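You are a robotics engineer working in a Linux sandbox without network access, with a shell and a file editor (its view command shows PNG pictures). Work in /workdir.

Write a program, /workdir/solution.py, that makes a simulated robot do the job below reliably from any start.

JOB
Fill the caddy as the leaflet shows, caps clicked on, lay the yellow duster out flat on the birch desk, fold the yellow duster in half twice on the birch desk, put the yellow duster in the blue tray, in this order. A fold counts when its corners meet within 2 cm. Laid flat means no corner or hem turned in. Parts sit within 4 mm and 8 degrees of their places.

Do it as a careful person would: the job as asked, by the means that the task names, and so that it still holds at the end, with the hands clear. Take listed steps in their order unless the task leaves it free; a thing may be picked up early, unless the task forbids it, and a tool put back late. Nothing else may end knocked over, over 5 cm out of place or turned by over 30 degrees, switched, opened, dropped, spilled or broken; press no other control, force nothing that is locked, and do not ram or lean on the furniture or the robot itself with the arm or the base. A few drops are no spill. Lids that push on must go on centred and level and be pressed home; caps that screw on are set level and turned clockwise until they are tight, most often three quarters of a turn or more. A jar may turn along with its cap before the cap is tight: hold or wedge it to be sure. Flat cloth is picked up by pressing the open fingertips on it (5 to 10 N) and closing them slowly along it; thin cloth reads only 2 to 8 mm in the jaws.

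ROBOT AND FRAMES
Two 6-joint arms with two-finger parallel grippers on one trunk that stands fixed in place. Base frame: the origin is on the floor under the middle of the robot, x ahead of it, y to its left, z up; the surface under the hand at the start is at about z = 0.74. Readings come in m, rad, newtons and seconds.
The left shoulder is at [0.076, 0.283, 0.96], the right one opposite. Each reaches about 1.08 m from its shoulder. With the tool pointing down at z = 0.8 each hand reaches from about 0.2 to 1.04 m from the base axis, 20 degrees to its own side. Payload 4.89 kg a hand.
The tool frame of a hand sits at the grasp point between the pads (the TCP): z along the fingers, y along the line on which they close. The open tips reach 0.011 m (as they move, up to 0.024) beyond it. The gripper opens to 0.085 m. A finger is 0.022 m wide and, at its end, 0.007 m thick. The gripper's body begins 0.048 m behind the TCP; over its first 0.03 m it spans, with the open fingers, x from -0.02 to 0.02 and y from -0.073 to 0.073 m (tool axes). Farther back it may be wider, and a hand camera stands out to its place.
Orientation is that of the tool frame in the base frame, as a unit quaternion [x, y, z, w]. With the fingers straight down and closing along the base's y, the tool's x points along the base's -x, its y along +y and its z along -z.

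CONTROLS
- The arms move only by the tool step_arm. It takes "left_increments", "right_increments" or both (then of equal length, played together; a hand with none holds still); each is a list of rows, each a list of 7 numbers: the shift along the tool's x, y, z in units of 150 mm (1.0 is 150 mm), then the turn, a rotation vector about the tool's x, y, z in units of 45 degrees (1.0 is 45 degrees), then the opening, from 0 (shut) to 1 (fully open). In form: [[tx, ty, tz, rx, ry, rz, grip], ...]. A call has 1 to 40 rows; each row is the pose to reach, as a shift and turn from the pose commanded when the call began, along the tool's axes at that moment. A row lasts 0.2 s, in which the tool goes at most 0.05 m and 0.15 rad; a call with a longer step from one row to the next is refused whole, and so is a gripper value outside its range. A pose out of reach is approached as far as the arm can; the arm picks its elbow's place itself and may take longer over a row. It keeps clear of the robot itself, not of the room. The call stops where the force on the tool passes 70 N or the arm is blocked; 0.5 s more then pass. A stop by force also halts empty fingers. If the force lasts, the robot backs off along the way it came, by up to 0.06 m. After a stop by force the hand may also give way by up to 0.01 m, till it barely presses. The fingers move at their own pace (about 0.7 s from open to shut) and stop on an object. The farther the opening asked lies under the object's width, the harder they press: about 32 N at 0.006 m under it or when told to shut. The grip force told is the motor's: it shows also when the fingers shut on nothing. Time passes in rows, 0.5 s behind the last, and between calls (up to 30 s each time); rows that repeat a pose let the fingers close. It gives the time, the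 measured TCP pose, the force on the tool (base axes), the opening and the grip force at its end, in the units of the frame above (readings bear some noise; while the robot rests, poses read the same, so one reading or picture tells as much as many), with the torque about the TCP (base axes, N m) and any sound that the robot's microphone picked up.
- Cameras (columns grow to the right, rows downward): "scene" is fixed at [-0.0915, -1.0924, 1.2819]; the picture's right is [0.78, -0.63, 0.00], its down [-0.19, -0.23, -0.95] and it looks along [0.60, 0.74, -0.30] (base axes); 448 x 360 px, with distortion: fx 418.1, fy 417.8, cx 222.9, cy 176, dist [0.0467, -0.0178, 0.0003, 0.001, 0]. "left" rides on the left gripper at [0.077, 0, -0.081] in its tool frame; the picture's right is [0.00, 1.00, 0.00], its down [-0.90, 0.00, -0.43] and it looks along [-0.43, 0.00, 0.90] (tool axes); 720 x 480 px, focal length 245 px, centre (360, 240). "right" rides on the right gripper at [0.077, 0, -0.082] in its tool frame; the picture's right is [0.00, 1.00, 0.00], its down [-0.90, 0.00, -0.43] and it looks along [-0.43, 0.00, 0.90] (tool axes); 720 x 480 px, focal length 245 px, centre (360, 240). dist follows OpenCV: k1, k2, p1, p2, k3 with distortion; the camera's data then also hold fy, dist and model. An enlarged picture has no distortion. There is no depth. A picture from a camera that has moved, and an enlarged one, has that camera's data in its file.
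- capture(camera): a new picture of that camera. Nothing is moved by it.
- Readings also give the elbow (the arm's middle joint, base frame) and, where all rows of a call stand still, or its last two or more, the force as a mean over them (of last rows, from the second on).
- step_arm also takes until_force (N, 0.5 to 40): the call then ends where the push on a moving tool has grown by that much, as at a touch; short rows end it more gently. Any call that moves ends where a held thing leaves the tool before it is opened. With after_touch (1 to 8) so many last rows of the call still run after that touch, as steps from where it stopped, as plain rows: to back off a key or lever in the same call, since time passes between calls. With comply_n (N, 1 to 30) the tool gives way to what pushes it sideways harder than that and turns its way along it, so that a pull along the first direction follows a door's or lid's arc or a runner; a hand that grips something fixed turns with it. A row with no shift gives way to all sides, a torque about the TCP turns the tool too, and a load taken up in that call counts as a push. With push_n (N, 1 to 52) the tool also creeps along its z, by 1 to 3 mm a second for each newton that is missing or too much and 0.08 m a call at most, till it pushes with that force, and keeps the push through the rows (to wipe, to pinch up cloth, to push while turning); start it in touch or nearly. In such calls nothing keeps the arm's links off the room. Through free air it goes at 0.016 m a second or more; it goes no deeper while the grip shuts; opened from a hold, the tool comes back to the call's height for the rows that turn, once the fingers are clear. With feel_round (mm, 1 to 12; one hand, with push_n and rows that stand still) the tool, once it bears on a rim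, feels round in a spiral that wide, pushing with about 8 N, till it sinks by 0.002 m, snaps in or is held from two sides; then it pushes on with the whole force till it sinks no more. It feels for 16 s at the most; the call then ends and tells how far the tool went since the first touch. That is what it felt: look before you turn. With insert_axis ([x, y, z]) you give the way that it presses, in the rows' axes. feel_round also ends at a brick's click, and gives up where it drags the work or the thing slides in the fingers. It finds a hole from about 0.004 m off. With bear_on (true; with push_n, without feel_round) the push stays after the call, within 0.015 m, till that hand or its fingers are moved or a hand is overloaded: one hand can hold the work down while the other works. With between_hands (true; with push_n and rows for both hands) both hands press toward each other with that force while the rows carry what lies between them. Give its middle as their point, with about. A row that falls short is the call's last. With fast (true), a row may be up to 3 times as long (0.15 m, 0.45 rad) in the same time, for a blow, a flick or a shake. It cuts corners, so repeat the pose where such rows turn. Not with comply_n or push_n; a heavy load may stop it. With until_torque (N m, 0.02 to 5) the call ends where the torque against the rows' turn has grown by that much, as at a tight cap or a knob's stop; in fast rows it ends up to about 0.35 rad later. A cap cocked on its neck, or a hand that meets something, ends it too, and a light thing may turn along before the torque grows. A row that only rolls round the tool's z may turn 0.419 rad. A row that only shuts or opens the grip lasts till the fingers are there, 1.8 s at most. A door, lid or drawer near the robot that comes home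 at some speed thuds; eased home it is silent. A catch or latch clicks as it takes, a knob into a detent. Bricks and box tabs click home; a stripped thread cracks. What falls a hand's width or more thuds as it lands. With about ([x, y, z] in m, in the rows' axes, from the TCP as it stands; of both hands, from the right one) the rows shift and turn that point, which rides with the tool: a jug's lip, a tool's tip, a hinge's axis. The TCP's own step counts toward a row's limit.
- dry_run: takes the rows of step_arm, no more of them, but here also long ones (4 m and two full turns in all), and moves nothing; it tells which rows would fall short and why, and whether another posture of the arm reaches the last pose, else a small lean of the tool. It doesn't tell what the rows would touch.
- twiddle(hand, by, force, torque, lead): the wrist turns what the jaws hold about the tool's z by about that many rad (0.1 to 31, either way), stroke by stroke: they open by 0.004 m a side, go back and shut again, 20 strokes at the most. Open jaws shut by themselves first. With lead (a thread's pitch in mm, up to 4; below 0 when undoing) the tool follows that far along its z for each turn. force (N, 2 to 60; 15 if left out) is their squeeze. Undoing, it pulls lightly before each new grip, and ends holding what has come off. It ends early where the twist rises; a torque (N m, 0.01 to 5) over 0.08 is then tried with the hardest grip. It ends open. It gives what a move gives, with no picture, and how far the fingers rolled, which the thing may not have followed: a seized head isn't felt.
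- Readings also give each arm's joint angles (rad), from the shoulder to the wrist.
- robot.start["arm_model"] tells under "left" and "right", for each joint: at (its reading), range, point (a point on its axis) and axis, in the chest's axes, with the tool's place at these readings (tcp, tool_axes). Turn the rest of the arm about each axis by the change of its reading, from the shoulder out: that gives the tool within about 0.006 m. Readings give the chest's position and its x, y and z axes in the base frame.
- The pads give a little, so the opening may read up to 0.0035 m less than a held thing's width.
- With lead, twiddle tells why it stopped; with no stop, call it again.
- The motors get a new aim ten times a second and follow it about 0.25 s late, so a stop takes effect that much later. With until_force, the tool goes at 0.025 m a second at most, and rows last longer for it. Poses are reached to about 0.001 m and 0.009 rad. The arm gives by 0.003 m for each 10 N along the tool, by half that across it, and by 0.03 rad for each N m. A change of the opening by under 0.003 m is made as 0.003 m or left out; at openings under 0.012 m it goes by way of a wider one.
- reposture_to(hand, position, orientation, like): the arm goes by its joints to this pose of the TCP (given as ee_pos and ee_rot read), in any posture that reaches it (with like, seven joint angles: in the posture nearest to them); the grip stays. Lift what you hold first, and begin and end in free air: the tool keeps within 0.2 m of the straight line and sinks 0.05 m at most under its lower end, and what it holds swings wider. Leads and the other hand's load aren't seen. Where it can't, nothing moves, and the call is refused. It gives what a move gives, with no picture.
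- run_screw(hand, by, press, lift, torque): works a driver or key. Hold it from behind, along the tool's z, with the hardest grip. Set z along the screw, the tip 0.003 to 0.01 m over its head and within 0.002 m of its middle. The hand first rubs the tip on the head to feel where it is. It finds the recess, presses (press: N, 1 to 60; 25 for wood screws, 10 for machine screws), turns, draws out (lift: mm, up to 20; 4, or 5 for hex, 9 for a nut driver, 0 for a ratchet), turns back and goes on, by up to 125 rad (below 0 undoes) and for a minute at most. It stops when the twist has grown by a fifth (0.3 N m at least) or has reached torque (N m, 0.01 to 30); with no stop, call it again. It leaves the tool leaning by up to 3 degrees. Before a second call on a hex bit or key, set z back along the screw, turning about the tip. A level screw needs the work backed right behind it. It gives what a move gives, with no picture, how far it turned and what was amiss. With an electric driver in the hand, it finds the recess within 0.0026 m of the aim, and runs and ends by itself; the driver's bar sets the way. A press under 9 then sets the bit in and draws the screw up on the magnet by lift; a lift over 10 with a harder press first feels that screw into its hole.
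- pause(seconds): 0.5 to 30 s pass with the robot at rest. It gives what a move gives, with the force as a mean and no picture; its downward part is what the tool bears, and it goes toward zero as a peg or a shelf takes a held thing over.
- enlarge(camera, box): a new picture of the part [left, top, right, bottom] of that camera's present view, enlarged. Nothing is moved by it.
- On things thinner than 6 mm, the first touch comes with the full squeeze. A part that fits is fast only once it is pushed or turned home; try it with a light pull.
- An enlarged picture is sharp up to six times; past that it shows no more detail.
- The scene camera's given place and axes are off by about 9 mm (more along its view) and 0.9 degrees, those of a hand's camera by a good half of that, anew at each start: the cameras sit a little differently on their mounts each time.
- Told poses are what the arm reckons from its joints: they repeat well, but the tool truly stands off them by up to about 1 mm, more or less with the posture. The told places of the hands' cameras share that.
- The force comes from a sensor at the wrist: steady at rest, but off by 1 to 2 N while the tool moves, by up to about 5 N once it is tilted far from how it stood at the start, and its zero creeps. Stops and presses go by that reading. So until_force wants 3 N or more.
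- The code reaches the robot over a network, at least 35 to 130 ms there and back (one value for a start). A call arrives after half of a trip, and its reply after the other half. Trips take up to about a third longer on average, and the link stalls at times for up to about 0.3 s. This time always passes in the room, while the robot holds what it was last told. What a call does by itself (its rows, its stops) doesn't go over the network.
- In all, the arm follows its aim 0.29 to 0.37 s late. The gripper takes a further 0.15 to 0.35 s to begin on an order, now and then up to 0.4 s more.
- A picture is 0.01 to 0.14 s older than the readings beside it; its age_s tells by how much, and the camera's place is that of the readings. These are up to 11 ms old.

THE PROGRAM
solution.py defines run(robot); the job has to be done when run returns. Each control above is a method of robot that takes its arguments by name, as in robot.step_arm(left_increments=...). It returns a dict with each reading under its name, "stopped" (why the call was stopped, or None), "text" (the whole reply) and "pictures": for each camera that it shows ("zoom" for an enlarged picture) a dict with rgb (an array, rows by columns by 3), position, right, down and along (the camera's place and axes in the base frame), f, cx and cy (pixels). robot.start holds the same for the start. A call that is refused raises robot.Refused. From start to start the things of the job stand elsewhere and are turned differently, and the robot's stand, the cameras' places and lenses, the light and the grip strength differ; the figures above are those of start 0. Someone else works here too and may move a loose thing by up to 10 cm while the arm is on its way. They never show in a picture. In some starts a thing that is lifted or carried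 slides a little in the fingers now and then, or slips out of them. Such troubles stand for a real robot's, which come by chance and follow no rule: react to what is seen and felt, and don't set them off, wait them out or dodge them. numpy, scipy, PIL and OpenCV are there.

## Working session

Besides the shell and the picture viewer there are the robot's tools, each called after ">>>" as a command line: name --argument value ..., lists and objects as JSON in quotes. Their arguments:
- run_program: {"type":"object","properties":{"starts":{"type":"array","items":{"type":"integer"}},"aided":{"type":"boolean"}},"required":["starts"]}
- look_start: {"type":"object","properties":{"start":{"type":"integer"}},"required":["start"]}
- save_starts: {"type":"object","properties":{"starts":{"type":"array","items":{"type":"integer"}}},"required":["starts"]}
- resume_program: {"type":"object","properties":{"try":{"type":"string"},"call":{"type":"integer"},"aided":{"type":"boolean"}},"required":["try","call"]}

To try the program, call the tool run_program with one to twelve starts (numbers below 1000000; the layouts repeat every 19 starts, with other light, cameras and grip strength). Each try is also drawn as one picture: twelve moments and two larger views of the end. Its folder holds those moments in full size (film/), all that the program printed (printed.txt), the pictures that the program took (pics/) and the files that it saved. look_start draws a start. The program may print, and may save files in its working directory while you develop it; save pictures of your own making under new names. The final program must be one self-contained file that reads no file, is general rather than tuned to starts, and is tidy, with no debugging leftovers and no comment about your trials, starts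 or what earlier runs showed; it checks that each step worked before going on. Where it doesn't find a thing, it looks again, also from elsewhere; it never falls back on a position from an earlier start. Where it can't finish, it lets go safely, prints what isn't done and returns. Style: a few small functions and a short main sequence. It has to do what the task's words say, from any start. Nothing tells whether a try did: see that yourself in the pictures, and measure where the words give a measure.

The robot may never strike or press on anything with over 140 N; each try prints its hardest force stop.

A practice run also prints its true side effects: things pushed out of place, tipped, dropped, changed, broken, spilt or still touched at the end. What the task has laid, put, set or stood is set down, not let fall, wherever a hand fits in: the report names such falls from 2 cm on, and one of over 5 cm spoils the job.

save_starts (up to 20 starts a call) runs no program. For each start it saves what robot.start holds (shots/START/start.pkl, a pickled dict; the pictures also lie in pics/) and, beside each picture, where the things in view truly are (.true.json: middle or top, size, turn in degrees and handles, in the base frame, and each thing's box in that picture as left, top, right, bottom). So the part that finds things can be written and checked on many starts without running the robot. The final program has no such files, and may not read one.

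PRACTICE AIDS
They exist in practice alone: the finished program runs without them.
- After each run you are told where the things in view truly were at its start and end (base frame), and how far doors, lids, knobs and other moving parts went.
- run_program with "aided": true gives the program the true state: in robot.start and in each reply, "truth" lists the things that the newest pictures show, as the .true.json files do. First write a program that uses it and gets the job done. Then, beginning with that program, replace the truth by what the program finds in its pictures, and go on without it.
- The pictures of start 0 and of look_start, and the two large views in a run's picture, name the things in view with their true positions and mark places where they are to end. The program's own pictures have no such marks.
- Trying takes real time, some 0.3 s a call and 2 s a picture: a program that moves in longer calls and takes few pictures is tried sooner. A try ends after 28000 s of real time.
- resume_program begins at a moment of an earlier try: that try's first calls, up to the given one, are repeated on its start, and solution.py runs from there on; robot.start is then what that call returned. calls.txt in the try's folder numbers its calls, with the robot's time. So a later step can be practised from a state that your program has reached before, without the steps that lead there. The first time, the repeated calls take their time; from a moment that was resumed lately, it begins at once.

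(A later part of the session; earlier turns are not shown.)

```bash
cd /workdir; cat src/a_head.py src/dev.py src/b_view.py src/d_arms.py src/e_survey.py
```

```text
"""Fill the cleaning caddy, then lay the duster flat, fold it twice and put it in the tray."""
from dataclasses import dataclass
from itertools import product

import cv2
import numpy as np
from scipy import ndimage
from scipy.optimize import least_squares
from scipy.spatial.transform import Rotation

DESK = 0.74
UP = np.array([0.0, 0.0, 1.0])
X, Y, Z, YAW, GAP = 0, 1, 2, 5, 6
RANDOM = np.random.default_rng(0)


class Trouble(Exception):
    """A step that could not be done."""


def norm(v):
    return np.linalg.norm(v, axis=-1)


def unit(v):
    return v / (norm(v)[..., None] + 1e-12)


def heading(v):
    return np.arctan2(v[1], v[0])


def towards(angle):
    return np.array([np.cos(angle), np.sin(angle), 0.0])


def wrap(angle):
    return (angle + np.pi) % (2 * np.pi) - np.pi


import time, pickle, builtins
LOG = open('log.txt', 'w'); TRUTH = []; T0 = time.time(); CALLS = [0]; SEEN = [-1]
def log(*a): builtins.print(' '.join(map(str, a)).replace('np.float64', '').replace('np.float32', ''), file=LOG, flush=True)
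def r3(v, k=3): return np.round(np.asarray(v, float), k).tolist()
def note(arms, hand, n, q, m):
    r = arms.now; TRUTH[:] = r.get('truth', TRUTH)
    extra = [l[:100] for l in r['text'].split('\n') if not l.startswith(('t:', 'left_', 'right_', 'chest', 'left joints', 'right joints', 'stopped in'))]
    log(f"  #{CALLS[0]} t={r['t']} re={time.time()-T0:.0f} {hand[0]} n={n} aim={r3(q)} d={r3((m-q)[:3]*1000,1)} F={r[hand+'_contact_force']} op={r[hand+'_opening']} gf={r[hand+'_grasp_force']}", extra or '', ('STOP ' + r['stopped'][:70]) if r['stopped'] else '')
def true(name):
    for t in TRUTH:
        if t['name'] == name and 'centre' in t: return t
class Counted:
    def __init__(s, robot): s.r = robot; s.start = robot.start; s.Refused = robot.Refused; TRUTH[:] = robot.start.get('truth', [])
    def __getattr__(s, k):
        def f(**kw):
            CALLS[0] += 1; return getattr(s.r, k)(**kw)
        return f
def snap(view, tag, marks=(), lines=()):
    im = np.clip(view.rgb[:, :, ::-1], 0, 255).astype(np.uint8).copy(); d = true('yellow duster')
    if d and 'own_corners' in d:
        for i, c in enumerate(d['own_corners']):
            u = view.project(np.array(c)).astype(int); cv2.circle(im, tuple(u), 4, (0, 0, 255), 1); cv2.putText(im, str(i), tuple(u + 6), 0, 0.5, (0, 0, 255), 1)
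    for a, b in lines: cv2.line(im, tuple(view.project(a).astype(int)), tuple(view.project(b).astype(int)), (255, 0, 0), 2)
    for p in marks: cv2.circle(im, tuple(view.project(p).astype(int)), 0, (0, 255, 255), -1)
    cv2.imwrite(f'{tag}.jpg', im)


def gaps(tag):
    d = true('yellow duster')
    if d:
        c = np.array(d['own_corners']); log('GAPS', tag, [int(1000 * np.linalg.norm(c[i] - c[j])) for i, j in ((0, 1), (1, 2), (2, 3), (3, 0), (0, 2), (1, 3))], d['lies_open'], d['top_z'], d['own_corners'])


NAMES = {'mister bottle': 'mister bottle', 'swab tube': 'swab tube', 'brush': 'dusting brush', 'air blower': 'air blower', 'mister cap': 'mister cap', 'tube cap': 'tube cap'}
def compare(tag, thing):
    if isinstance(thing, Caddy):
        t = true('cleaning caddy'); log('CMP', tag, 'caddy', r3(thing.middle), t and r3((thing.middle[:2] - t['centre'][:2]) * 1e3, 1), t and round(np.degrees(wrap(thing.yaw - np.radians(t['yaw']))), 1))
    else:
        t = true(NAMES[thing.solid.name]); log('CMP', tag, thing.solid.name, r3(thing.middle), t and r3(((thing.at(0.0405) if thing.solid is TUBE else thing.middle) - t['centre']) * 1e3, 1), 'tilt', round(np.degrees(thing.tilt)), t and t['tilt'])
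def picture(view, tag, things, others=()):
    im = np.clip(view.rgb[:, :, ::-1], 0, 255).astype(np.uint8).copy()
    for t in things:
        s = sighted(t, view, [o for o in [*things, *others] if o is not t], 0.001)
        if s:
            for u in view.project(s[1]): cv2.circle(im, tuple(u.astype(int)), 1, (0, 255, 255), -1)
    SEEN[0] += 1; cv2.imwrite(f'p{SEEN[0]:02d}_{tag}.jpg', im)
def keep(views, solid, bench):
    SEEN[0] += 1; pickle.dump(dict(views=[(np.clip(v.rgb, 0, 255).astype(np.uint8), v.told_eye, v.told_axes, v.f, v.centre) for v in views], mount=View.mount, birch=View.birch, solid=solid.name, truth=list(TRUTH)), open(f'v{SEEN[0]:02d}.pkl', 'wb'))

def state(arms, tag):
    v = arms.look(); SEEN[0] += 1; cv2.imwrite(f'c{SEEN[0]:02d}_{tag}.jpg', np.clip(v.rgb[:, :, ::-1], 0, 255).astype(np.uint8))
    d = true('yellow duster')
    if d:
        C = np.array(d['own_corners']); log('STATE', tag, np.round((C - [0, 0, DESK]) * 1e3).astype(int).tolist(), round(1e3 * norm(C[:, None] - C).max()), [(arms.now[h + '_opening'], arms.now[h + '_grasp_force']) for h in SIDES])


def side_look(arms, tag, at):
    r = arms.robot.capture(camera='scene'); p = r['pictures']['scene']; d = at - np.array(p['position'])
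    u = np.array([p['cx'], p['cy']]) + p['f'] * np.array([d @ p['right'], d @ p['down']]) / (d @ p['along'])
    u = np.clip(u, (70, 70), np.array(p['rgb'].shape[1::-1]) - 70)
    r = arms.robot.enlarge(camera='scene', box=[int(v) for v in (*(u - 70), *(u + 70))]); SEEN[0] += 1
    cv2.imwrite(f'c{SEEN[0]:02d}_{tag}.jpg', r['pictures']['zoom']['rgb'][:, :, ::-1])


# ---------------------------------------------------------------- pictures

CAMERA = np.array([0.077, 0, -0.081])


class View:
    """A picture of the left hand's camera. Its mount error and the desk's colour are shared."""
    mount = np.zeros(6)
    birch = np.ones(3)

    def __init__(self, picture, place, turn):
        self.rgb = cv2.GaussianBlur(picture["rgb"].astype(np.float32), (0, 0), 0.9)
        self.told_eye = place + turn.apply(CAMERA)
        self.told_axes = np.array([picture[k] for k in ("right", "down", "along")])
        self.f, self.centre = picture["f"], np.array([picture["cx"], picture["cy"]])
        self.masks = {}

    @property
    def eye(self):
        return self.told_eye + View.mount[:3] @ self.told_axes

    @property
    def axes(self):
        return Rotation.from_rotvec(View.mount[3:]).as_matrix().T @ self.told_axes

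    def project(self, points):
        seen = (points - self.eye) @ self.axes.T
        return self.centre + self.f * seen[..., :2] / np.maximum(seen[..., 2:], 1e-3)

    def on_plane(self, pixels, z):
        rays = np.c_[(pixels - self.centre) / self.f, np.ones(len(pixels))] @ self.axes
        return self.eye + rays * ((z - self.eye[2]) / np.minimum(rays[:, 2], -1e-3))[:, None]

    def mask(self, colour):
        if not self.masks:
            red, green, blue = np.log((self.rgb + 4) / (View.birch + 4)).transpose(2, 0, 1)
            for name, mask in colours(red - green, blue - green, green).items():
                self.masks[name] = cv2.morphologyEx(mask.astype(np.float32), cv2.MORPH_OPEN, np.ones((3, 3)))
        return self.masks[colour]

    def colours_at(self, points):
        return self.rgb[tuple(np.clip(self.project(points)[:, ::-1].astype(int), 0, np.array(self.rgb.shape[:2]) - 1).T)]

    def shows(self, colour, points):
        """1 where the points have this colour, 0 where they have another, 0.5 where they can't be seen."""
        mask, pixels = self.mask(colour), self.project(points)
        inside = ((pixels >= 0) & (pixels < mask.shape[::-1])).all(-1)
        column, row = np.moveaxis(np.where(inside[..., None], pixels, 0).astype(int), -1, 0)
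        return np.where(inside, mask[row, column], 0.5)

    def explain(self, hull, colours):
        """Take a thing's pixels out of these colours' masks, so that nothing else is seen in them."""
        for colour in colours:
            cv2.fillConvexPoly(self.mask(colour), cv2.convexHull(self.project(hull).astype(np.int32)), 0.5)

    def edges(self, pixels, normals, reach):
        """The strongest edge near each pixel along its normal, and how clear it is (0 to 1)."""
        steps = np.linspace(-reach, reach, 41)
        places = (pixels[:, None] + normals[:, None] * steps[:, None] - 0.5).astype(np.float32)
        strip = cv2.remap(self.rgb, places[..., 0], places[..., 1], cv2.INTER_LINEAR, borderValue=(np.nan,) * 3)
        slope = np.nan_to_num(norm(ndimage.gaussian_filter1d(strip, max(1, 20 / reach), axis=1, order=1))) * 20 / reach
        peak = (slope[:, 1:-1] >= slope[:, :-2]) & (slope[:, 1:-1] >= slope[:, 2:])
        best = (peak * (np.sqrt(slope) * np.exp(-(steps / reach) ** 2))[:, 1:-1]).argmax(1) + 1
        before, at, after = (slope[np.arange(len(best)), best + k] for k in (-1, 0, 1))
        between = np.clip(0.5 * (before - after) / np.minimum(before - 2 * at + after, -1e-6), -1, 1)
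        return pixels + normals * (steps[best] + between * reach / 20)[:, None], np.clip(at / 4 - 0.25, 0, 1) * peak.any(1)


def colours(warm, cool, light):
    """Colour masks from log ratios to the desk: red to green, blue to green, and green itself."""
    return {
        "birch": (abs(warm) < 0.12) & (abs(cool) < 0.13) & (light > -0.6),
        "clutter": (cool > 0.13) | (abs(warm) > 0.3),
        "yellow": (-cool - 1.5 * warm > 0.24) & (abs(warm) < 0.25) & (cool < -0.2) & (light > -2.3),
        "red": warm > 0.42,
        "green": (warm < -0.27) & (cool < 0.08),
        "blue": (cool > 0.42) & (warm < -0.33) | (cool > 0.39) & (warm < -0.12) & (light < -0.45),
        "white": (warm > -0.21) & (warm < -0.05) & (cool > 0.05) & (cool < 0.28) & (light > -0.55),
        "brown": (warm > -0.04) & (warm < 0.16) & (abs(cool) < 0.14) & (light < -0.33),
        "dark": (warm > -0.23) & (warm < 0.05) & (cool > 0.1) & (cool < 0.36) & (light < -0.38),
    }


# ---------------------------------------------------------------- the arms

JAW = 0.085
SIDES = {"left": 1, "right": -1}
FINGERS_DOWN = Rotation.from_quat([0, 1, 0, 0])


def pose(place, yaw=0.0, gap=JAW, lean=(0.0, 0.0)):
    """A hand's place, lean (a level rotation vector), yaw and opening. At yaw 0 the camera is on the robot's side."""
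    return np.r_[place[:3], lean[:2], yaw, gap].astype(float)


def but(old, shift=(0, 0, 0), z=None, gap=None):
    new = old + np.r_[shift, np.zeros(4)]
    new[Z], new[GAP] = new[Z] if z is None else z, new[GAP] if gap is None else gap
    return new


def attitude(hand_pose):
    return Rotation.from_rotvec(np.r_[hand_pose[3:5], 0]) * Rotation.from_rotvec(UP * hand_pose[YAW]) * FINGERS_DOWN


def pose_of(place, turn, gap):
    down = turn.apply(UP)
    lean = unit(np.cross(-UP, down)) * np.arccos(np.clip(-down[2], -1, 1))
    return pose(place, (Rotation.from_rotvec(-lean) * turn * FINGERS_DOWN.inv()).as_rotvec()[2], gap, lean)


def reaches(hand, hand_pose):
    """Whether the wrist stays within the arm's length and the last joint within its range."""
    wrist = hand_pose[:3] - 0.242 * attitude(hand_pose).apply(UP) - (0.06, 0.42 * SIDES[hand], 0.96)
    out = np.sqrt(max(norm(wrist[:2]) ** 2 - 0.127 ** 2, 0))
    swing = heading(wrist) + SIDES[hand] * np.arctan2(0.127, out)
    return np.hypot(out, wrist[2] + 0.1) < 0.9 and np.hypot(out - 0.1, wrist[2] + 0.1) < 0.795 and abs(hand_pose[YAW] - swing) < 2.95


def fingertip(gap):
    """How far the fingertips reach beyond the TCP."""
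    return 0.024 - 0.013 * (gap / JAW) ** 2


def hand_shape(gap):
    """Balls (x, y, z and radius, in the tool's frame) that cover the fingers, the gripper's body and its camera."""
    tip, inner = fingertip(gap), gap / 2
    finger = [(x, inner + 0.004, z, 0.004) for x in (-0.007, 0, 0.007) for z in np.arange(tip - 0.004, -0.016, -0.006)]
    finger += [(x, inner + 0.01, tip - 0.042, 0.01) for x in (-0.005, 0.005)] + [(0, inner + 0.016, tip - 0.06, 0.017)]
    finger += [(0, y, -0.068, 0.02) for y in (0.012, 0.032, 0.053)]
    body = [(0, 0, z, 0.045) for z in (-0.122, -0.16, -0.2, -0.25)] + [(0.05, 0, -0.11, 0.025), (0.083, 0, -0.097, 0.03)]
    return np.vstack([finger, np.multiply(finger, (1, -1, 1, 1)), body])


def clearance(hand_pose, things):
    """The least distance from the hand to the things."""
    balls = hand_shape(hand_pose[GAP])
    centres = hand_pose[:3] + attitude(hand_pose).apply(balls[:, :3])
    return min([(thing.distance(centres) - balls[:, 3]).min() for thing in things], default=1.0)


class Arms:
    """Moves the hands along poses given in the base frame."""

    def __init__(self, robot):
        self.robot, self.now, self.snapped = robot, robot.start, False
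        if 'left_ee_pos' not in self.now: self.now = robot.pause(seconds=0.5)  # dev
        self.aim = {hand: self.read(hand) for hand in SIDES}

    def read(self, hand):
        return pose_of(self.now[hand + "_ee_pos"], Rotation.from_quat(self.now[hand + "_ee_rot"]), self.now[hand + "_opening"])

    def force(self, hand):
        return np.array(self.now[hand + "_contact_force"])

    def paths(self, ways, step):
        """The ways of the hands, cut into steps that a row allows."""
        ways = {hand: np.vstack([self.aim[hand], way]) for hand, way in ways.items()}
        legs = np.array([np.diff(way, axis=0) for way in ways.values()])
        counts = np.maximum(norm(legs[..., :3]) / step, (norm(legs[..., 3:5]) + abs(legs[..., YAW])) / 0.145).max(0).astype(int) + 1
        marks = np.concatenate([k + np.arange(1, count + 1) / count for k, count in enumerate(counts)])
        return {hand: np.c_[np.transpose([np.interp(marks, np.arange(len(way)), column) for column in way.T[:GAP]]),
                            way[np.ceil(marks - 1e-9).astype(int), GAP]] for hand, way in ways.items()}

    def rows(self, paths):
        rows = {}
        for hand, path in paths.items():
            start, back = self.aim[hand][:3], attitude(self.aim[hand]).inv()
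            rows[hand + "_increments"] = [np.r_[back.apply(p[:3] - start) / 0.15, (back * attitude(p)).as_rotvec() / (np.pi / 4),
                                                np.clip(p[GAP] / JAW, 0, 1)].tolist() for p in path]
        return rows

    def move(self, step=0.045, **options):
        """Follow the poses listed for `left` and `right`. False where the move was stopped or fell short."""
        paths = self.paths({hand: options.pop(hand) for hand in SIDES if hand in options}, step)
        while left_over := min(map(len, paths.values())):
            turned = np.max([norm(p[:, 3:5] - self.aim[h][3:5]) + abs(p[:, YAW] - self.aim[h][YAW]) for h, p in paths.items()], axis=0)
            count = min(40, left_over, np.r_[turned > 2.9, True].argmax())
            self.now = self.robot.step_arm(**self.rows({hand: path[:count] for hand, path in paths.items()}), **options)
            arrived, self.snapped = not self.now["stopped"], self.snapped or "heard: snap" in self.now["text"]
            for hand, path in paths.items():
                wanted, reached = path[count - 1], but(self.read(hand), gap=path[count - 1][GAP])
                reached[YAW] = wanted[YAW] + wrap(reached[YAW] - wanted[YAW])
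                off = max(norm((reached - wanted)[:3]), 0.13 * norm((reached - wanted)[3:]))
                note(self, hand, count, wanted, reached)  # dev
                pressing = norm(self.force(hand)) > 6 and not self.now["stopped"] and "push_n" not in options
                self.aim[hand] = wanted if pressing else reached if off > 0.0015 else (wanted + reached) / 2
                arrived = arrived and ("push_n" in options or off < 0.015)
            if not arrived:
                return False
            paths = {hand: path[count:] for hand, path in paths.items()}
        return True

    def look(self, box=None):
        reply = self.robot.enlarge(camera="left", box=[int(v) for v in box]) if box else self.robot.capture(camera="left")
        TRUTH[:] = reply.get('truth', TRUTH)  # dev
        return View(reply["pictures"]["zoom" if box else "left"], self.read("left")[:3], attitude(self.read("left")))

    def look_at(self, point, size):
        """An enlarged picture that shows `size` metres round the point."""
        x, y, z = attitude(self.aim["left"]).inv().apply(point - self.aim["left"][:3]) - CAMERA
        depth = max(0.9 * z - 0.43 * x, 0.05)
        half = np.clip(245 * size / 2 / depth, 40, 240) * np.array([1.5, 1])
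        middle = np.clip((360, 240) + 245 * np.array([y, -0.9 * x - 0.43 * z]) / depth, half, (720, 480) - half)
        return self.look([*(middle - half), *(middle + half)])


# ---------------------------------------------------------------- filling the caddy

WIDE = [150, 0, 570, 280]
LOOKOUTS = (0.59, 0.41), (0.6, 0.55), (0.57, 0.28), (0.7, 0.4), (0.5, 0.47), (0.62, 0.12)


def park(arms, y=-0.4):
    arms.move(right=[but(arms.aim["right"], z=max(arms.aim["right"][Z], 0.85)), pose((0.5, y, 1.05))])


def circle(arms, middle, turn=0.0):
    """Three views from high up, of the desk round `middle`."""
    views = []
    for yaw in (1.4 + turn, turn, turn - 1.4):
        place = np.r_[middle[:2], 1.11] - 0.05 * towards(yaw)
        arms.move(left=[but(arms.aim["left"], z=max(arms.aim["left"][Z], 0.95)), pose(place, yaw)])
        views.append(arms.look(WIDE))
    return views


def meet_caddy(arms):
    """Learn the desk's colour, find the caddy and, on it, how the camera sits on the hand."""
    for middle in ((0.62, 0.35), (0.62, 0.15), (0.6, 0.55), (0.66, 0.35)):
        arms.move(left=[pose((*middle, 1.12))])
        view = arms.look([120, 0, 600, 320])
        desk = view.colours_at(np.c_[RANDOM.uniform((0.47, 0.0), (0.85, 0.55), (3000, 2)), np.full(3000, DESK)])
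        View.birch = np.median(desk[(desk[:, 0] > 1.05 * desk[:, 2]) & (desk[:, 2] > 0.5 * desk[:, 1])], axis=0)
        caddy = find_caddy(view, (0.02, 0.02, 0.02, 0, 0, 0.2))
        if caddy:
            views = []
            for z, yaw in ((1.04, 1.3), (0.92, 1.6), (0.92, 0.0), (0.92, -1.6), (1.04, -1.3)):
                arms.move(left=[pose((*caddy.middle[:2], z), yaw)] * 2)
                views.append(arms.look_at(caddy.middle, 0.21))
            if caddy := calibrate(views):
                return caddy
    raise Trouble("the caddy wasn't found")


def explain(views, things):
    for view in views:
        for thing in things:
            if isinstance(thing, Caddy):
                view.explain(thing.hull(0.006), ("dark", "brown"))
            else:
                view.explain(thing.hull(0.002), {*thing.solid.paints, "dark"} - {None})


def survey(arms, bench, attempt=0):
    """Find all parts that are not yet in the caddy; each attempt looks from elsewhere."""
    views = bench.views = circle(arms, LOOKOUTS[attempt % len(LOOKOUTS)], 0.4 * (attempt % 2))
    bench.loose.clear()
    explain(views, bench.things())
    for solid in (BLOWER, MISTER, TUBE, BRUSH, BLUE_CAP, GREEN_CAP):
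        if solid not in bench.placed and (part := find_part(solid, views, bench.things())):
            bench.loose[solid] = part
            explain(views, [part])
            compare('survey', part)  # dev
```

```bash
cd /workdir; cat src/f_caddy.py
```

```text
BOARD = DESK + 0.006
FLOOR = DESK + 0.005
CARRY = 0.88
GRIPS = {MISTER: 0.058, TUBE: 0.055, BRUSH: 0.058, BLOWER: 0.055, BLUE_CAP: 0.017, GREEN_CAP: 0.014}
SEATS = {BLUE_CAP: (MISTER, 0.082, 0.094), GREEN_CAP: (TUBE, 0.072, 0.081)}
ORDER = MISTER, TUBE, BLUE_CAP, GREEN_CAP, BRUSH, BLOWER
SPINS = np.linspace(-np.pi, np.pi, 36, endpoint=False)


@dataclass
class Bench:
    """Where the caddy and its parts were last seen."""
    caddy: Caddy
    loose: dict
    placed: dict
    views: list

    def things(self, *but_for):
        return [self.caddy] + [part for solid, part in {**self.loose, **self.placed}.items() if solid not in but_for]


@dataclass
class Fingers:
    """The fingers, as something that hides what lies behind it."""
    hand_pose: np.ndarray

    def holds(self, points):
        x, y, z = np.moveaxis((points - self.hand_pose[:3]) @ attitude(self.hand_pose).as_matrix(), -1, 0)
        return (abs(x) < 0.014) & (abs(y) > self.hand_pose[GAP] / 2 - 0.002) & (z < 0.026)


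def tipping(start, end):
    """The least rotation that takes one direction to the other."""
    normal = np.cross(start, end) + (1e-9, 0, 0)
    return Rotation.from_rotvec(unit(normal) * np.arctan2(norm(normal), start @ end))


def holding(held, foot, axis, spin, gap):
    """The hand's pose at which a part, given in the tool's frame, has this foot and axis."""
    turn = tipping(UP, axis) * Rotation.from_rotvec(UP * spin) * tipping(FINGERS_DOWN.apply(held.axis), UP) * FINGERS_DOWN
    return pose_of(foot - turn.apply(held.foot), turn, gap)


def carried(hand_pose, held):
    return Part(held.solid, hand_pose[:3] + attitude(hand_pose).apply(held.foot), attitude(hand_pose).apply(held.axis))


def in_hand(hand_pose, part):
    back = attitude(hand_pose).inv()
    return Part(part.solid, back.apply(part.foot - hand_pose[:3]), back.apply(part.axis))


def backed(hand_pose, by):
    return but(hand_pose, -by * attitude(hand_pose).apply(UP))


def lifted(hand_pose, z):
    return but(hand_pose, z=max(hand_pose[Z], z))


def room(hand_pose, things, ground):
    """How clear the hand is, up to 12 mm, of the things and the ground, here and on its way in."""
    if norm(hand_pose[3:5]) > 1.0 or not reaches("left", hand_pose) or not reaches("left", but(hand_pose, z=0.96)):
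        return -1.0
    balls = hand_shape(hand_pose[GAP])
    above = (hand_pose[Z] + attitude(hand_pose).apply(balls[:, :3])[:, Z] - balls[:, 3]).min() - ground
    return min(0.012, 3 * (above - 0.001), *(clearance(backed(hand_pose, by), things) for by in (0, 0.03, 0.06)))


def plan_grasp(part, things):
    """The best pose to take a part at, such that the hand can then hold it upright or, if it stands on its head, level."""
    solid, ground, options = part.solid, max(part.hull()[:, Z].min(), DESK), []
    gap = 2 * solid.radii.max() + 0.016
    level = GRIPS[solid] if part.tilt < 2.2 else solid.length - GRIPS[solid]
    leans = (0.0, 0.3, 0.55) if part.tilt < 0.5 else (0.4, 0.65, 0.9) if part.tilt < 2.2 else (2.25, 2.45)
    for lean in {*leans, *np.negative(leans)}:
        for depth in (0.012, 0.018) if part.tilt > 0.5 else (0.012,):
            axis = np.array([np.sin(lean), 0, -np.cos(lean)])
            held = Part(solid, depth * UP - level * axis, axis)
            for spin in SPINS:
                grasp = holding(held, part.foot, part.axis, spin, gap)
                uneven = abs(attitude(grasp).apply([0, 1, 0])[Z])
                if uneven < 0.3:
                    cost = 0.01 * abs(lean) + 0.004 * norm(grasp[3:5]) + 0.01 * uneven + 0.3 * depth + 0.0005 * abs(grasp[YAW])
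                    options.append((room(grasp, things, ground) - cost, grasp))
    worth, grasp = max(options, key=lambda option: option[0])
    log('grasp', solid.name, round(worth, 4), r3(grasp), round(room(grasp, things, ground), 4))  # dev
    return grasp if room(grasp, things, ground) > 0 else None


def plan_spin(held, foot, things, liked):
    """The spin about the upright at which the hand has most room to set the held part's foot there, and that room."""
    gap = 2 * held.solid.radii.max() + 0.012
    worths = [room(holding(held, foot, UP, spin, gap), things, DESK) - 0.002 * abs(wrap(spin - liked)) for spin in SPINS]
    return SPINS[np.argmax(worths)], max(worths)


def settled(part, views, others):
    """A part that is nearly upright stands on the desk or on the board."""
    if part.tilt > 0.13:
        return part
    foot = np.r_[part.middle[:2], BOARD if part.foot[Z] > DESK + 0.003 else DESK]
    return refine(Part(part.solid, foot, UP), views, others, (0.01, 0.01, 0, 0, 0, 0), (3, 2, 1))[0]


def walk_round(arms, middle, z, size):
    """Three views of what lies at `middle`, from all round."""
    views = []
    for yaw in np.array([2.0, 0, -2.0]) * (1 if arms.aim["left"][YAW] > 0 else -1):
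        arms.move(left=[lifted(arms.aim["left"], z), pose(np.r_[middle[:2], z] - 0.02 * towards(yaw), yaw)])
        views.append(arms.look_at(middle, size))
    return views


def look_closely(arms, bench, solid):
    """Look at a loose part from near by. Where it isn't there, search the desk again."""
    for attempt in range(8):
        if expected := bench.loose.get(solid):
            views = walk_round(arms, expected.middle, 0.92, 0.2)
            explain(views, bench.things(solid))
            if part := find_part(solid, views, bench.things(solid), expected):
                compare('close', part); keep(views, solid, bench)  # dev
                bench.loose[solid] = settled(part, views, bench.things(solid))
                compare('settled', bench.loose[solid])  # dev
                return bench.loose[solid]
        survey(arms, bench, attempt)
    raise Trouble(f"the {solid.name} wasn't found")


def take(arms, bench, part):
    """Grasp a part and lift it. Gives it in the tool's frame, or None."""
    solid, grasp = part.solid, plan_grasp(part, bench.things(part.solid))
    if grasp is None:
        raise Trouble(f"there is no room to take the {solid.name}")
    over = backed(grasp, solid.length - GRIPS[solid] + 0.045)
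    arms.move(left=[lifted(arms.aim["left"], 0.92), lifted(over, 0.92), over, over])
    seen, rating = rated(part, [arms.look_at(part.middle, 0.15)], bench.things(solid), reaches=(2, 1))
    log('still', round(rating, 2), r3((seen.middle - part.middle) * 1e3, 1))  # dev
    if rating < 0.7:
        return None
    if not arms.move(left=[grasp], step=0.005, until_force=5):
        arms.move(left=[backed(arms.aim["left"], 0.004)])
    here = arms.aim["left"]
    if norm(here[:3] - grasp[:3]) < 0.009:
        arms.move(left=[but(here, gap=2 * solid.radius(GRIPS[solid]) + 0.004), but(here, gap=0.0), but(here, gap=0.0)])
        held = in_hand(arms.read("left"), part)
        if grips(arms, solid):
            arms.move(left=[but(here, 0.03 * UP, gap=0.0)], step=0.012)
            del bench.loose[solid]
            return Part(solid, held.foot * (1, 0, 1), unit(held.axis * (1, 0, 1)))
    arms.move(left=[but(here, gap=grasp[GAP]), but(here, gap=grasp[GAP]), over])
    return None


def grips(arms, solid):
    return arms.now["left_opening"] > 0.8 * solid.radius(GRIPS[solid])


def carry(arms, held, goal):
    """Carry the held part to high over the goal. False if it was lost on the way."""
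    start = arms.aim["left"]
    height = max(p[Z] + CARRY - carried(p, held).hull()[:, Z].min() for p in (start, goal))
    arms.move(left=[lifted(start, height), lifted(goal, height), lifted(goal, height)], step=0.035)
    return grips(arms, held.solid)


def lower(arms, goal, early):
    """Sink to the goal, the last part slowly and only till a touch. Gives the height that is left."""
    arms.move(left=[but(goal, early * UP)] * 2, step=0.02)
    arms.move(left=[but(goal, -0.004 * UP)], step=0.003, until_force=4)
    return arms.read("left")[Z] - goal[Z]


def release(arms, solid):
    eased = but(arms.aim["left"], z=arms.read("left")[Z] + 0.0005)
    opened = but(eased, gap=2 * solid.radii.max() + 0.012)
    away = backed(opened, solid.length - GRIPS[solid] + 0.03)
    arms.move(left=[eased, eased, opened, opened, away, lifted(away, 0.92)], step=0.03)


def free_spot(bench, held):
    """A bare place on the desk where the held part can be stood, and the hand's pose for it."""
    spots = np.stack(np.meshgrid(np.arange(0.5, 0.76, 0.02), np.arange(0.1, 0.63, 0.02), [DESK]), -1).reshape(-1, 3)
    ring = spots[:, None] + np.array([0.035 * towards(angle) for angle in SPINS[::4]] + [np.zeros(3)])
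    bare = np.max([view.shows("birch", ring) for view in bench.views], axis=0).min(1) == 1
    distances = np.min([thing.distance(spots + 0.02 * UP) for thing in bench.things()], axis=0)
    worths = np.minimum(distances, 0.1) - 0.1 * norm(spots - bench.caddy.middle) - ~bare
    for foot in spots[np.argsort(-worths)[:10]]:
        spin, worth = plan_spin(held, foot, bench.things(), 0.0)
        if worth > 0:
            break
    return holding(held, foot, UP, spin, 0.0)


def stand_up(arms, bench, held):
    """Stand the held part on the desk. One that is held on its head is laid on its side."""
    flank = np.cross(held.axis, (0, -np.sign(held.axis[X]), 0))
    goal = free_spot(bench, held if held.axis[Z] < 0 else Part(held.solid, held.middle - flank * held.solid.radii.max(), flank))
    log('spot', r3(goal))  # dev
    if carry(arms, held, goal):
        lower(arms, but(goal, -0.004 * UP), 0.03)
        bench.loose[held.solid] = carried(arms.aim["left"], held)
        release(arms, held.solid)


def home(bench, solid):
    """Where the part's foot belongs, and how deep that is under the rim that it has to pass."""
    if solid in SEATS:
        owner, seat, rim = SEATS[solid]
        return bench.placed[owner].at(seat), rim - seat
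    return np.r_[bench.caddy.at(HOLES[solid][0])[:2], FLOOR], CADDY_TOP - FLOOR


def track_caddy(bench, views, hiding=()):
    """Fit the caddy anew; what stands in it goes with it."""
    old, others = bench.caddy, [*bench.placed.values(), *bench.loose.values(), *hiding]
    new, met = refine(old, views, others, (0.01, 0.01, 0, 0, 0, 0.1), (5, 4, 3, 2, 1.2, 0.8))
    compare(f'tracked {met:.2f}', new)  # dev
    if met < 0.5:
        new = find_caddy(views[-1], (0.02, 0.02, 0, 0, 0, 0.2), hiding) or old
    turn = Rotation.from_rotvec(UP * (new.yaw - old.yaw))
    if norm(new.hull() - old.hull()).max() > 0.002:
        bench.placed = {s: Part(s, new.middle + turn.apply(p.foot - old.middle), turn.apply(p.axis)) for s, p in bench.placed.items()}
    bench.caddy = new


def fit_in(arms, bench, held):
    """Put the held part into its hole or, if it is a cap, press it on till it snaps. False if it is still in the hand."""
    solid = held.solid
    spin, _ = plan_spin(held, home(bench, solid)[0], bench.things(), bench.caddy.yaw + np.pi)
    if not carry(arms, held, holding(held, home(bench, solid)[0], UP, spin, 0.0)):
        return True
    here = arms.read("left")
    track_caddy(bench, [view := arms.look_at(bench.caddy.middle, 0.3)], [Fingers(here), carried(here, held)])
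    compare('reckoned', carried(here, held)); picture(view, 'hover', [bench.caddy, carried(here, held)], [Fingers(here)])  # dev
    foot, depth = home(bench, solid)
    goal = holding(held, foot, UP, spin, 0.0)
    arms.move(left=[lifted(goal, here[Z])])
    arms.snapped = False
    short = lower(arms, goal, depth + 0.02)
    log('SHORT', solid.name, round(1000 * short, 1))  # dev
    if short > depth - 0.002 and not arms.snapped:
        arms.move(left=[arms.aim["left"]] * 3, push_n=10, feel_round=4, insert_axis=attitude(goal).inv().apply(-UP).tolist())
        log('SHORT', solid.name, round(1000 * (arms.read('left')[Z] - goal[Z]), 1))  # dev
        if arms.read("left")[Z] - goal[Z] > short - 0.003 and not arms.snapped:
            return False
    for deeper in (0.009, 0.015):
        if solid in CAPS and not arms.snapped:
            arms.move(left=[but(arms.aim["left"], z=goal[Z] - deeper)], step=0.002, until_force=30)
            log('SHORT', solid.name, round(1000 * (arms.read('left')[Z] - goal[Z]), 1), arms.force('left'))  # dev
    bench.placed[solid] = Part(solid, foot, UP)
    release(arms, solid)
    return True


def check_caddy(arms, bench):
    """Look at the caddy from all round. What doesn't sit in its place counts as loose again."""
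    views = walk_round(arms, bench.caddy.middle + 0.04 * UP, 0.95, 0.22)
    track_caddy(bench, views)
    capped = [SEATS[cap][0] for cap in CAPS if cap in bench.placed]
    for solid in [solid for solid in ORDER if solid in bench.placed and solid not in capped]:
        part, rating = rated(bench.placed.pop(solid), views, bench.things(), slack=(0.004,) * 3 + (0.05,) * 3)
        foot = home(bench, solid)[0]
        compare(f'placed {rating:.2f} {r3((part.foot - foot) * 1e3, 1)}', part)  # dev
        if rating > 0.6 and norm(part.foot - foot) < 0.005 and part.tilt < 0.15:
            bench.placed[solid] = Part(solid, part.foot + part.axis * (foot[Z] - part.foot[Z]), part.axis)
        else:
            bench.loose[solid] = part
    picture(views[1], 'check', bench.things())  # dev


def fill_caddy(arms, bench):
    for attempt in range(14):
        in_the_way = [solid for solid, part in bench.loose.items() if bench.caddy.distance(part.hull()).min() < 0.01]
        waiting = [solid for solid in ORDER if solid not in bench.placed]
        if not waiting:
            return
        part = look_closely(arms, bench, (in_the_way + waiting)[0])
        if held := take(arms, bench, part):
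            if part.tilt > 0.5 or part.solid is not waiting[0] or not fit_in(arms, bench, held):
                stand_up(arms, bench, held)
            if part.tilt < 0.5 or in_the_way:
                check_caddy(arms, bench)
    raise Trouble("the caddy couldn't be filled")
```

```bash
cd /workdir; cat src/c_models.py
```

```text
# ---------------------------------------------------------------- the things, and finding them

class Solid:
    """A round part. Its profile lists (height, radius, colour above) in mm from the foot up."""

    def __init__(self, name, key, profile):
        self.name, self.key = name, key
        self.heights, self.radii = np.array([ring[:2] for ring in profile]).T / 1000
        self.paints = [ring[2] for ring in profile]
        self.length = self.heights[-1]
        corners = np.vstack([(0, 0), np.c_[self.heights, self.radii], (self.length, 0)])
        patches = []
        for paint, low, high in zip([self.paints[0], *self.paints[:-1], self.paints[-2]], corners, corners[1:]):
            count = int(norm(high - low) / 0.007) + 1
            for height, radius in low + np.outer((np.arange(count) + 0.5) / count, high - low):
                turns = np.linspace(0, 2 * np.pi, int(radius * 700) + 3, endpoint=False) + height * 99
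                rise, flare = (high - low) * radius * 2 * np.pi / count / len(turns)
                patches += [(towards(a) * radius + UP * height, towards(a) * rise - UP * flare, paint) for a in turns]
        self.spots, self.facings, self.spot_paints = map(np.array, zip(*patches))

    def skin(self, feet, axes, grown=0.0):
        """For each place: points all over the surface, their outward area vectors and their colours."""
        side = unit(np.cross(axes, [0.9, 0.43, 0.07]))
        frames = np.stack([side, np.cross(axes, side), axes], 1)
        return feet[:, None] + (self.spots + unit(self.facings) * grown) @ frames, self.facings @ frames, self.spot_paints

    def radius(self, height):
        return np.interp(height, self.heights, self.radii, left=-1, right=-1)


@dataclass
class Part:
    solid: Solid
    foot: np.ndarray
    axis: np.ndarray

    @property
    def tilt(self):
        return np.arccos(np.clip(self.axis[2], -1, 1))

    @property
    def middle(self):
        return self.at(self.solid.length / 2)

    def at(self, height):
        return self.foot + np.multiply.outer(height, self.axis)

    def nudged(self, change):
        """Shifted by change[:3] and turned about its middle by the rotation vector change[3:]."""
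        axis = Rotation.from_rotvec(change[3:]).apply(self.axis)
        return Part(self.solid, self.middle + change[:3] - axis * self.solid.length / 2, axis)

    def hull(self, grown=0.0):
        return self.solid.skin(self.foot[None], self.axis[None], grown)[0][0]

    def holds(self, points):
        height = (points - self.foot) @ self.axis
        return norm(points - self.at(height)) < self.solid.radius(height) - 0.0003

    def distance(self, points):
        height = (points - self.foot) @ self.axis
        levels = np.linspace(0, self.solid.length, 24)
        beside = np.maximum(norm(points - self.at(height))[:, None] - self.solid.radius(levels), 0)
        return np.hypot(beside, height[:, None] - levels).min(1)

    def outline(self, eye):
        """Points on its rims and flanks with their directions, in 3D."""
        solid, rise = self.solid, (eye - self.foot) @ self.axis
        front = unit(eye - self.at(rise))
        side, away = np.cross(self.axis, front), norm(eye - self.at(rise))
        spokes = lambda turn: np.outer(np.cos(turn), front) + np.outer(np.sin(turn), side)
        slopes = np.r_[1e3, np.diff(solid.radii) / np.diff(solid.heights), -1e3]
        grazing = lambda level, slope: (solid.radius(level) + slope * (rise - level)) / max(away, 1e-6)
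        points, directions = [], []
        for k, (height, radius) in enumerate(zip(solid.heights, solid.radii)):
            turn = np.linspace(0, 2 * np.pi, int(radius * 2000) + 4, endpoint=False)
            if solid.paints[k] == solid.paints[k - 1]:
                turn = turn[(np.cos(turn) > grazing(height, slopes[k])) != (np.cos(turn) > grazing(height, slopes[k + 1]))]
            points.append(self.at(height) + radius * spokes(turn))
            directions.append(spokes(turn + np.pi / 2))
            levels = np.arange(solid.heights[k - 1] + 0.001, height - 0.0005, 0.002)
            levels = levels[abs(grazing(levels, slopes[k])) < 1]
            for sign in (-1, 1):
                out = spokes(sign * np.arccos(grazing(levels, slopes[k])))
                points.append(self.at(levels) + solid.radius(levels)[:, None] * out)
                directions.append(self.axis + slopes[k] * out)
        return np.vstack(points), np.vstack(directions)


MISTER = Solid("mister bottle", "blue", [
    (0, 18.4, None), (36, 18.5, "blue"), (72.5, 18.5, "white"), (77, 18.4, "white"), (82, 15, "white"), (82.1, 10, "white"),
    (94, 10, "white"), (94.1, 6, "white"), (106, 6, None)])
TUBE = Solid("swab tube", "green", [
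    (0, 13.4, None), (37.5, 13.5, "green"), (68, 13.5, None), (72, 13.4, "white"), (72.1, 11.5, "white"), (81, 11.5, "white"),
    (81.1, 8.5, None), (89, 8, None)])
BRUSH = Solid("brush", "brown", [
    (0, 6.8, None), (24, 6.8, "brown"), (68, 6.8, None), (81, 6.8, "dark"), (103, 9, "dark"), (112, 7, None)])
BLOWER = Solid("air blower", "red", [
    (0, 15, "dark"), (28, 15, "red"), (38, 21, "red"), (55, 23.5, "red"), (72, 19.5, "red"), (86, 8, "dark"), (86.1, 6, "dark"),
    (118, 2, None)])
BLUE_CAP = Solid("mister cap", "blue", [(0, 13, "blue"), (28, 13, None)])
GREEN_CAP = Solid("tube cap", "green", [(0, 14.5, "green"), (22, 14.5, None)])
CAPS = BLUE_CAP, GREEN_CAP
SOLIDS = MISTER, TUBE, BRUSH, BLOWER, *CAPS

CADDY_HALF, CADDY_TOP = np.array([0.098, 0.0298]), DESK + 0.034
ON_DESK = (0.02, 0.02, 0, 0, 0, 0.2)
HOLES = {MISTER: (-0.066, 0.020), TUBE: (-0.014, 0.015), BRUSH: (0.026, 0.00825), BLOWER: (0.070, 0.017)}


@dataclass
class Caddy:
    middle: np.ndarray
    yaw: float

    def at(self, along, across=0.0):
        return self.middle + np.multiply.outer(along, towards(self.yaw)) + np.multiply.outer(across, towards(self.yaw + np.pi / 2))

    def nudged(self, change):
        return Caddy(self.middle + change[:3], self.yaw + change[5])

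    def hull(self, grown=0.0):
        top = self.at((CADDY_HALF[0] + grown) * np.array([1, 1, -1, -1]), (CADDY_HALF[1] + grown) * np.array([1, -1, 1, -1]))
        return np.vstack([top, top - UP * (CADDY_TOP - DESK)])

    def beyond(self, points):
        """How far the points lie beyond its ends, its sides and its top."""
        offset = (points - self.middle) @ np.array([towards(self.yaw), towards(self.yaw + np.pi / 2), UP]).T
        return np.concatenate([abs(offset[..., :2]) - CADDY_HALF, offset[..., 2:]], -1)

    def holds(self, points):
        return (self.beyond(points) < (0, 0, -0.0005)).all(-1)

    def distance(self, points):
        return norm(np.maximum(self.beyond(points), 0))

    def outline(self, eye):
        long, short, turn = np.linspace(-0.95, 0.95, 30), np.linspace(-0.85, 0.85, 12), np.linspace(0, 6.02, 24)
        lines = [lambda t, s=s: self.at((long + t) * CADDY_HALF[0], s * CADDY_HALF[1]) for s in (-1, 1)]
        lines += [lambda t, s=s: self.at(s * CADDY_HALF[0], (short + t) * CADDY_HALF[1]) for s in (-1, 1)]
        lines += [lambda t, x=x, r=r: self.at(x + r * np.cos(turn + t), r * np.sin(turn + t)) for x, r in HOLES.values()]
        points, further = (np.vstack([line(t) for line in lines]) for t in (0, 0.01))
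        return points, unit(further - points)


def sighted(thing, view, others, reach):
    """The thing's unhidden outline points, each with the edge found for it in the view."""
    points, directions = thing.outline(view.eye)
    rays = points[:, None] + unit(view.eye - points)[:, None] * np.geomspace(0.001, 0.12, 32)[:, None]
    pixels = view.project(points)
    clear = ~np.any([o.holds(rays).any(1) for o in (thing, *others)], axis=0)
    clear &= ((pixels > 0) & (pixels < view.rgb.shape[1::-1])).all(1)
    if not clear.any():
        return None
    points, pixels = points[clear], pixels[clear]
    normals = unit(view.project(points + directions[clear] * 1e-4) - pixels) @ [[0, 1], [-1, 0]]
    span = max(reach * view.f / ((points.mean(0) - view.eye) @ view.axes[2]), 2.5)
    found, clarity = view.edges(pixels, normals, span)
    return view, points, found, normals * 4 / span, clarity


def refine(thing, views, others=(), slack=(0.01,) * 3 + (0.2,) * 3, reaches=(4, 4, 3, 2, 1.5, 1)):
    """Fit the thing's outline to the edges in the views. Gives it with the share of the outline that was met."""
    slack, so_far = np.array(slack), np.zeros(6)
    for reach in np.array(reaches) / 1000:
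        sights = [s for view in views if (s := sighted(thing, view, others, reach))]
        if not sights:
            return thing, 0.0
        pivot = thing.middle

        def misfit(step):
            shift, turn = (step * slack)[:3], Rotation.from_rotvec((step * slack)[3:])
            gaps = [((view.project(pivot + shift + turn.apply(points - pivot)) - found) * normals).sum(1) * clarity
                    for view, points, found, normals, clarity in sights]
            return np.concatenate(gaps + [so_far + step])

        step = least_squares(misfit, np.zeros(6), loss="cauchy", max_nfev=8).x
        clarity = np.concatenate([sight[4] for sight in sights])
        met = clarity * (abs(misfit(step)[:-6]) < 1.5 * clarity)
        thing, so_far = thing.nudged(step * slack), so_far + step
    return thing, met.mean()


def climb(score, guesses, spread):
    """The best of the guesses after some rounds of keeping the good ones and scattering about them."""
    for shrink in (1, 1, 0.7, 0.5, 0.35, 0.2):
        best = guesses[np.argsort(-score(guesses))[:25]]
        guesses = np.vstack([best, np.repeat(best, 24, 0) + RANDOM.normal(size=(600, len(spread))) * spread * shrink])
    return guesses[score(guesses).argmax()]


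def coloured_spots(views, colour, low, high):
    """Places within the left hand's reach that pixels of this colour may lie at."""
    spots = []
    for view in views:
        pixels = np.argwhere(view.mask(colour)[::2, ::2] == 1)[:, ::-1] * 2.0
        spots.append(view.on_plane(pixels, RANDOM.uniform(low, high, len(pixels))))
    spots = np.vstack(spots)
    spots = spots[(spots[:, 0] > 0.35) & (spots[:, 0] < 0.93) & (spots[:, 1] > -0.02) & (spots[:, 1] < 0.8)]
    return RANDOM.choice(spots, 2500) if len(spots) else None


def find_caddy(view, slack, others=()):
    """Search a view for the caddy. Its holes tell its ends apart."""
    inner = np.array([(x, y) for x in np.linspace(-0.094, 0.094, 12) for y in (-0.026, 0, 0.026)])
    outer = np.array([(x, y) for x in np.linspace(-0.09, 0.09, 8) for y in (-0.036, 0.036)] + [(-0.104, 0), (0.104, 0)] * 3)

    def score(guesses):
        cos, sin = np.cos(guesses[:, 2:]), np.sin(guesses[:, 2:])
        grid = lambda p: np.dstack([guesses[:, :1] + cos * p[:, 0] - sin * p[:, 1], guesses[:, 1:2] + sin * p[:, 0] + cos * p[:, 1],
                                    np.full((len(guesses), len(p)), CADDY_TOP)])
        return ((view.shows("dark", grid(inner)) - view.shows("birch", grid(inner))).mean(1)
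                + view.shows("birch", grid(outer)).mean(1))

    spots = coloured_spots([view], "dark", CADDY_TOP, CADDY_TOP)
    if spots is None:
        return None
    guess = climb(score, np.c_[spots[:, :2], RANDOM.uniform(0, np.pi, len(spots))], np.array([0.006, 0.006, 0.08]))
    fits = [refine(Caddy(np.r_[guess[:2], CADDY_TOP], yaw), [view], others, slack, (12, 10, 8, 6, 4, 3, 2, 1.2))
            for yaw in (guess[2], guess[2] - np.pi)]
    log('caddy', [round(f[1], 2) for f in fits])  # dev
    caddy, met = max(fits, key=lambda fit: fit[1])
    return caddy if met > 0.6 else None


def calibrate(views):
    """Find the camera's mount error from several views of the caddy. Gives the caddy, or None if they disagree."""
    found = [(view, caddy) for view in views if (caddy := find_caddy(view, (0.02, 0.02, 0.02, 0, 0, 0.2)))]
    if len(found) < 3:
        return None
    seen, first = [(view, view.project(caddy.hull()[:4])) for view, caddy in found], found[0][1]

    def misfit(guess):
        View.mount, points = guess[:6], Caddy(np.r_[guess[6:8], CADDY_TOP], guess[8]).hull()[:4]
        gaps = [(view.project(points) - pixels).ravel() / view.f / 0.001 for view, pixels in seen]
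        return np.concatenate(gaps + [guess[:6] / (0.005, 0.005, 0.008, 0.008, 0.008, 0.008)])

    guess = least_squares(misfit, np.r_[View.mount, first.middle[:2], first.yaw], loss="soft_l1", x_scale=0.01).x
    log('calibrate', len(found), np.round(guess * 1e3, 1), np.round(np.percentile(abs(misfit(guess)), [50, 90, 100]), 2))  # dev
    if np.percentile(abs(misfit(guess)), 90) > 3:
        View.mount = np.zeros(6)
        return None
    return Caddy(np.r_[guess[6:8], CADDY_TOP], guess[8])


def likeness(solid, feet, axes, views):
    """For each place, from -1 to 1: how far the solid's seen surface has the right colours, and its surroundings others."""
    points, facings, paints = solid.skin(feet, axes)
    total, seen = 0, 0
    for view in views:
        areas = np.maximum(facings @ unit(view.eye - feet)[..., None], 0)[..., 0]
        side = unit(np.cross(axes, view.eye - feet))[:, None]
        for paint in sorted({*paints} - {None}):
            here = paints == paint
            area, levels = areas[:, here] * (2 if paint == solid.key else 1), np.unique(solid.spots[here, 2].round(2))
            spine, reach = feet[:, None] + axes[:, None] * levels[:, None], side * (solid.radii.max() + 0.005)
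            spill = np.mean([view.shows(paint, spine + k * reach) for k in (-1, 1)], axis=(0, 2))
            total += (area * (2 * view.shows(paint, points[:, here]) - 1 - spill[:, None])).sum(1)
            seen += area.sum(1)
    return total / seen


def find_part(solid, views, others, expected=None):
    """Search the views for a part that rests on the desk or the board in any attitude, and fit it."""
    key = solid.paints.index(solid.key)
    key_level = solid.heights[key:key + 2].mean()

    def placed(guesses):
        axes = Rotation.from_rotvec(np.c_[guesses[:, 2:], np.zeros(len(guesses))]).apply(UP)
        depth = (solid.radii * norm(axes[:, :2])[:, None] - (solid.heights - key_level) * axes[:, 2:]).max(1)
        return np.c_[guesses[:, :2], DESK + 0.003 + depth] - axes * key_level, axes

    spots = coloured_spots(views, solid.key, DESK + 0.01, DESK + 0.01 + key_level)
    if spots is None:
        return None
    starts = []
    for most in (0.0, 0.5, 1.7):
        guesses = np.c_[spots[:, :2], RANDOM.uniform(-most, most, (len(spots), 2))]
        starts.append(climb(lambda g: likeness(solid, *placed(g), views), guesses, np.array([0.004, 0.004, 0.1 * most, 0.1 * most])))
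    lying = [towards(angle)[:2] * np.pi / 2 for angle in np.arange(0, 3, 0.52)] if solid in CAPS else [-starts[-1][2:]]
    starts += [np.r_[starts[-1][:2], tipped] for tipped in lying]
    parts = [Part(solid, foot, axis) for foot, axis in zip(*placed(np.array(starts)))] + [expected] * bool(expected)
    fits = [rated(part, views, others) for part in parts]
    part, rating = max(fits, key=lambda fit: fit[1])
    log('find', solid.name, [(round(f[1], 2), round(np.degrees(f[0].tilt))) for f in fits])  # dev
    if rating < 0.8:
        return None
    return mouth_down(part, views) if solid in CAPS else part


def rated(part, views, others, **options):
    """The part fitted to the views, and how well its outline and its colours then agree with them (2 at best)."""
    part, met = refine(part, views, others, **options)
    return part, met + likeness(part.solid, part.foot[None], part.axis[None], views)[0]


def mouth_down(cap, views):
    """The cap with its foot at its open end, which looks darker than the closed one."""
    def brightness(cap):
        view = max(views, key=lambda view: unit(cap.foot - view.eye) @ cap.axis)
        (points,), (facings,), _ = cap.solid.skin(cap.foot[None], cap.axis[None])
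        facings, sight = unit(facings), unit(view.eye - cap.foot)
        end, side = norm(points - cap.foot) < 0.008, (abs(facings @ cap.axis) < 0.1) & (facings @ sight > 0.1)
        if -sight @ cap.axis < 0.15 or not side.any():
            return 0.65
        return view.colours_at(points[end]).mean() / view.colours_at(points[side]).mean() / (0.85 - 0.6 * cap.axis[Z])

    log('mouth', r3([brightness(cap), brightness(Part(cap.solid, cap.at(cap.solid.length), -cap.axis))], 2))  # dev
    return min(cap, Part(cap.solid, cap.at(cap.solid.length), -cap.axis), key=brightness)
```

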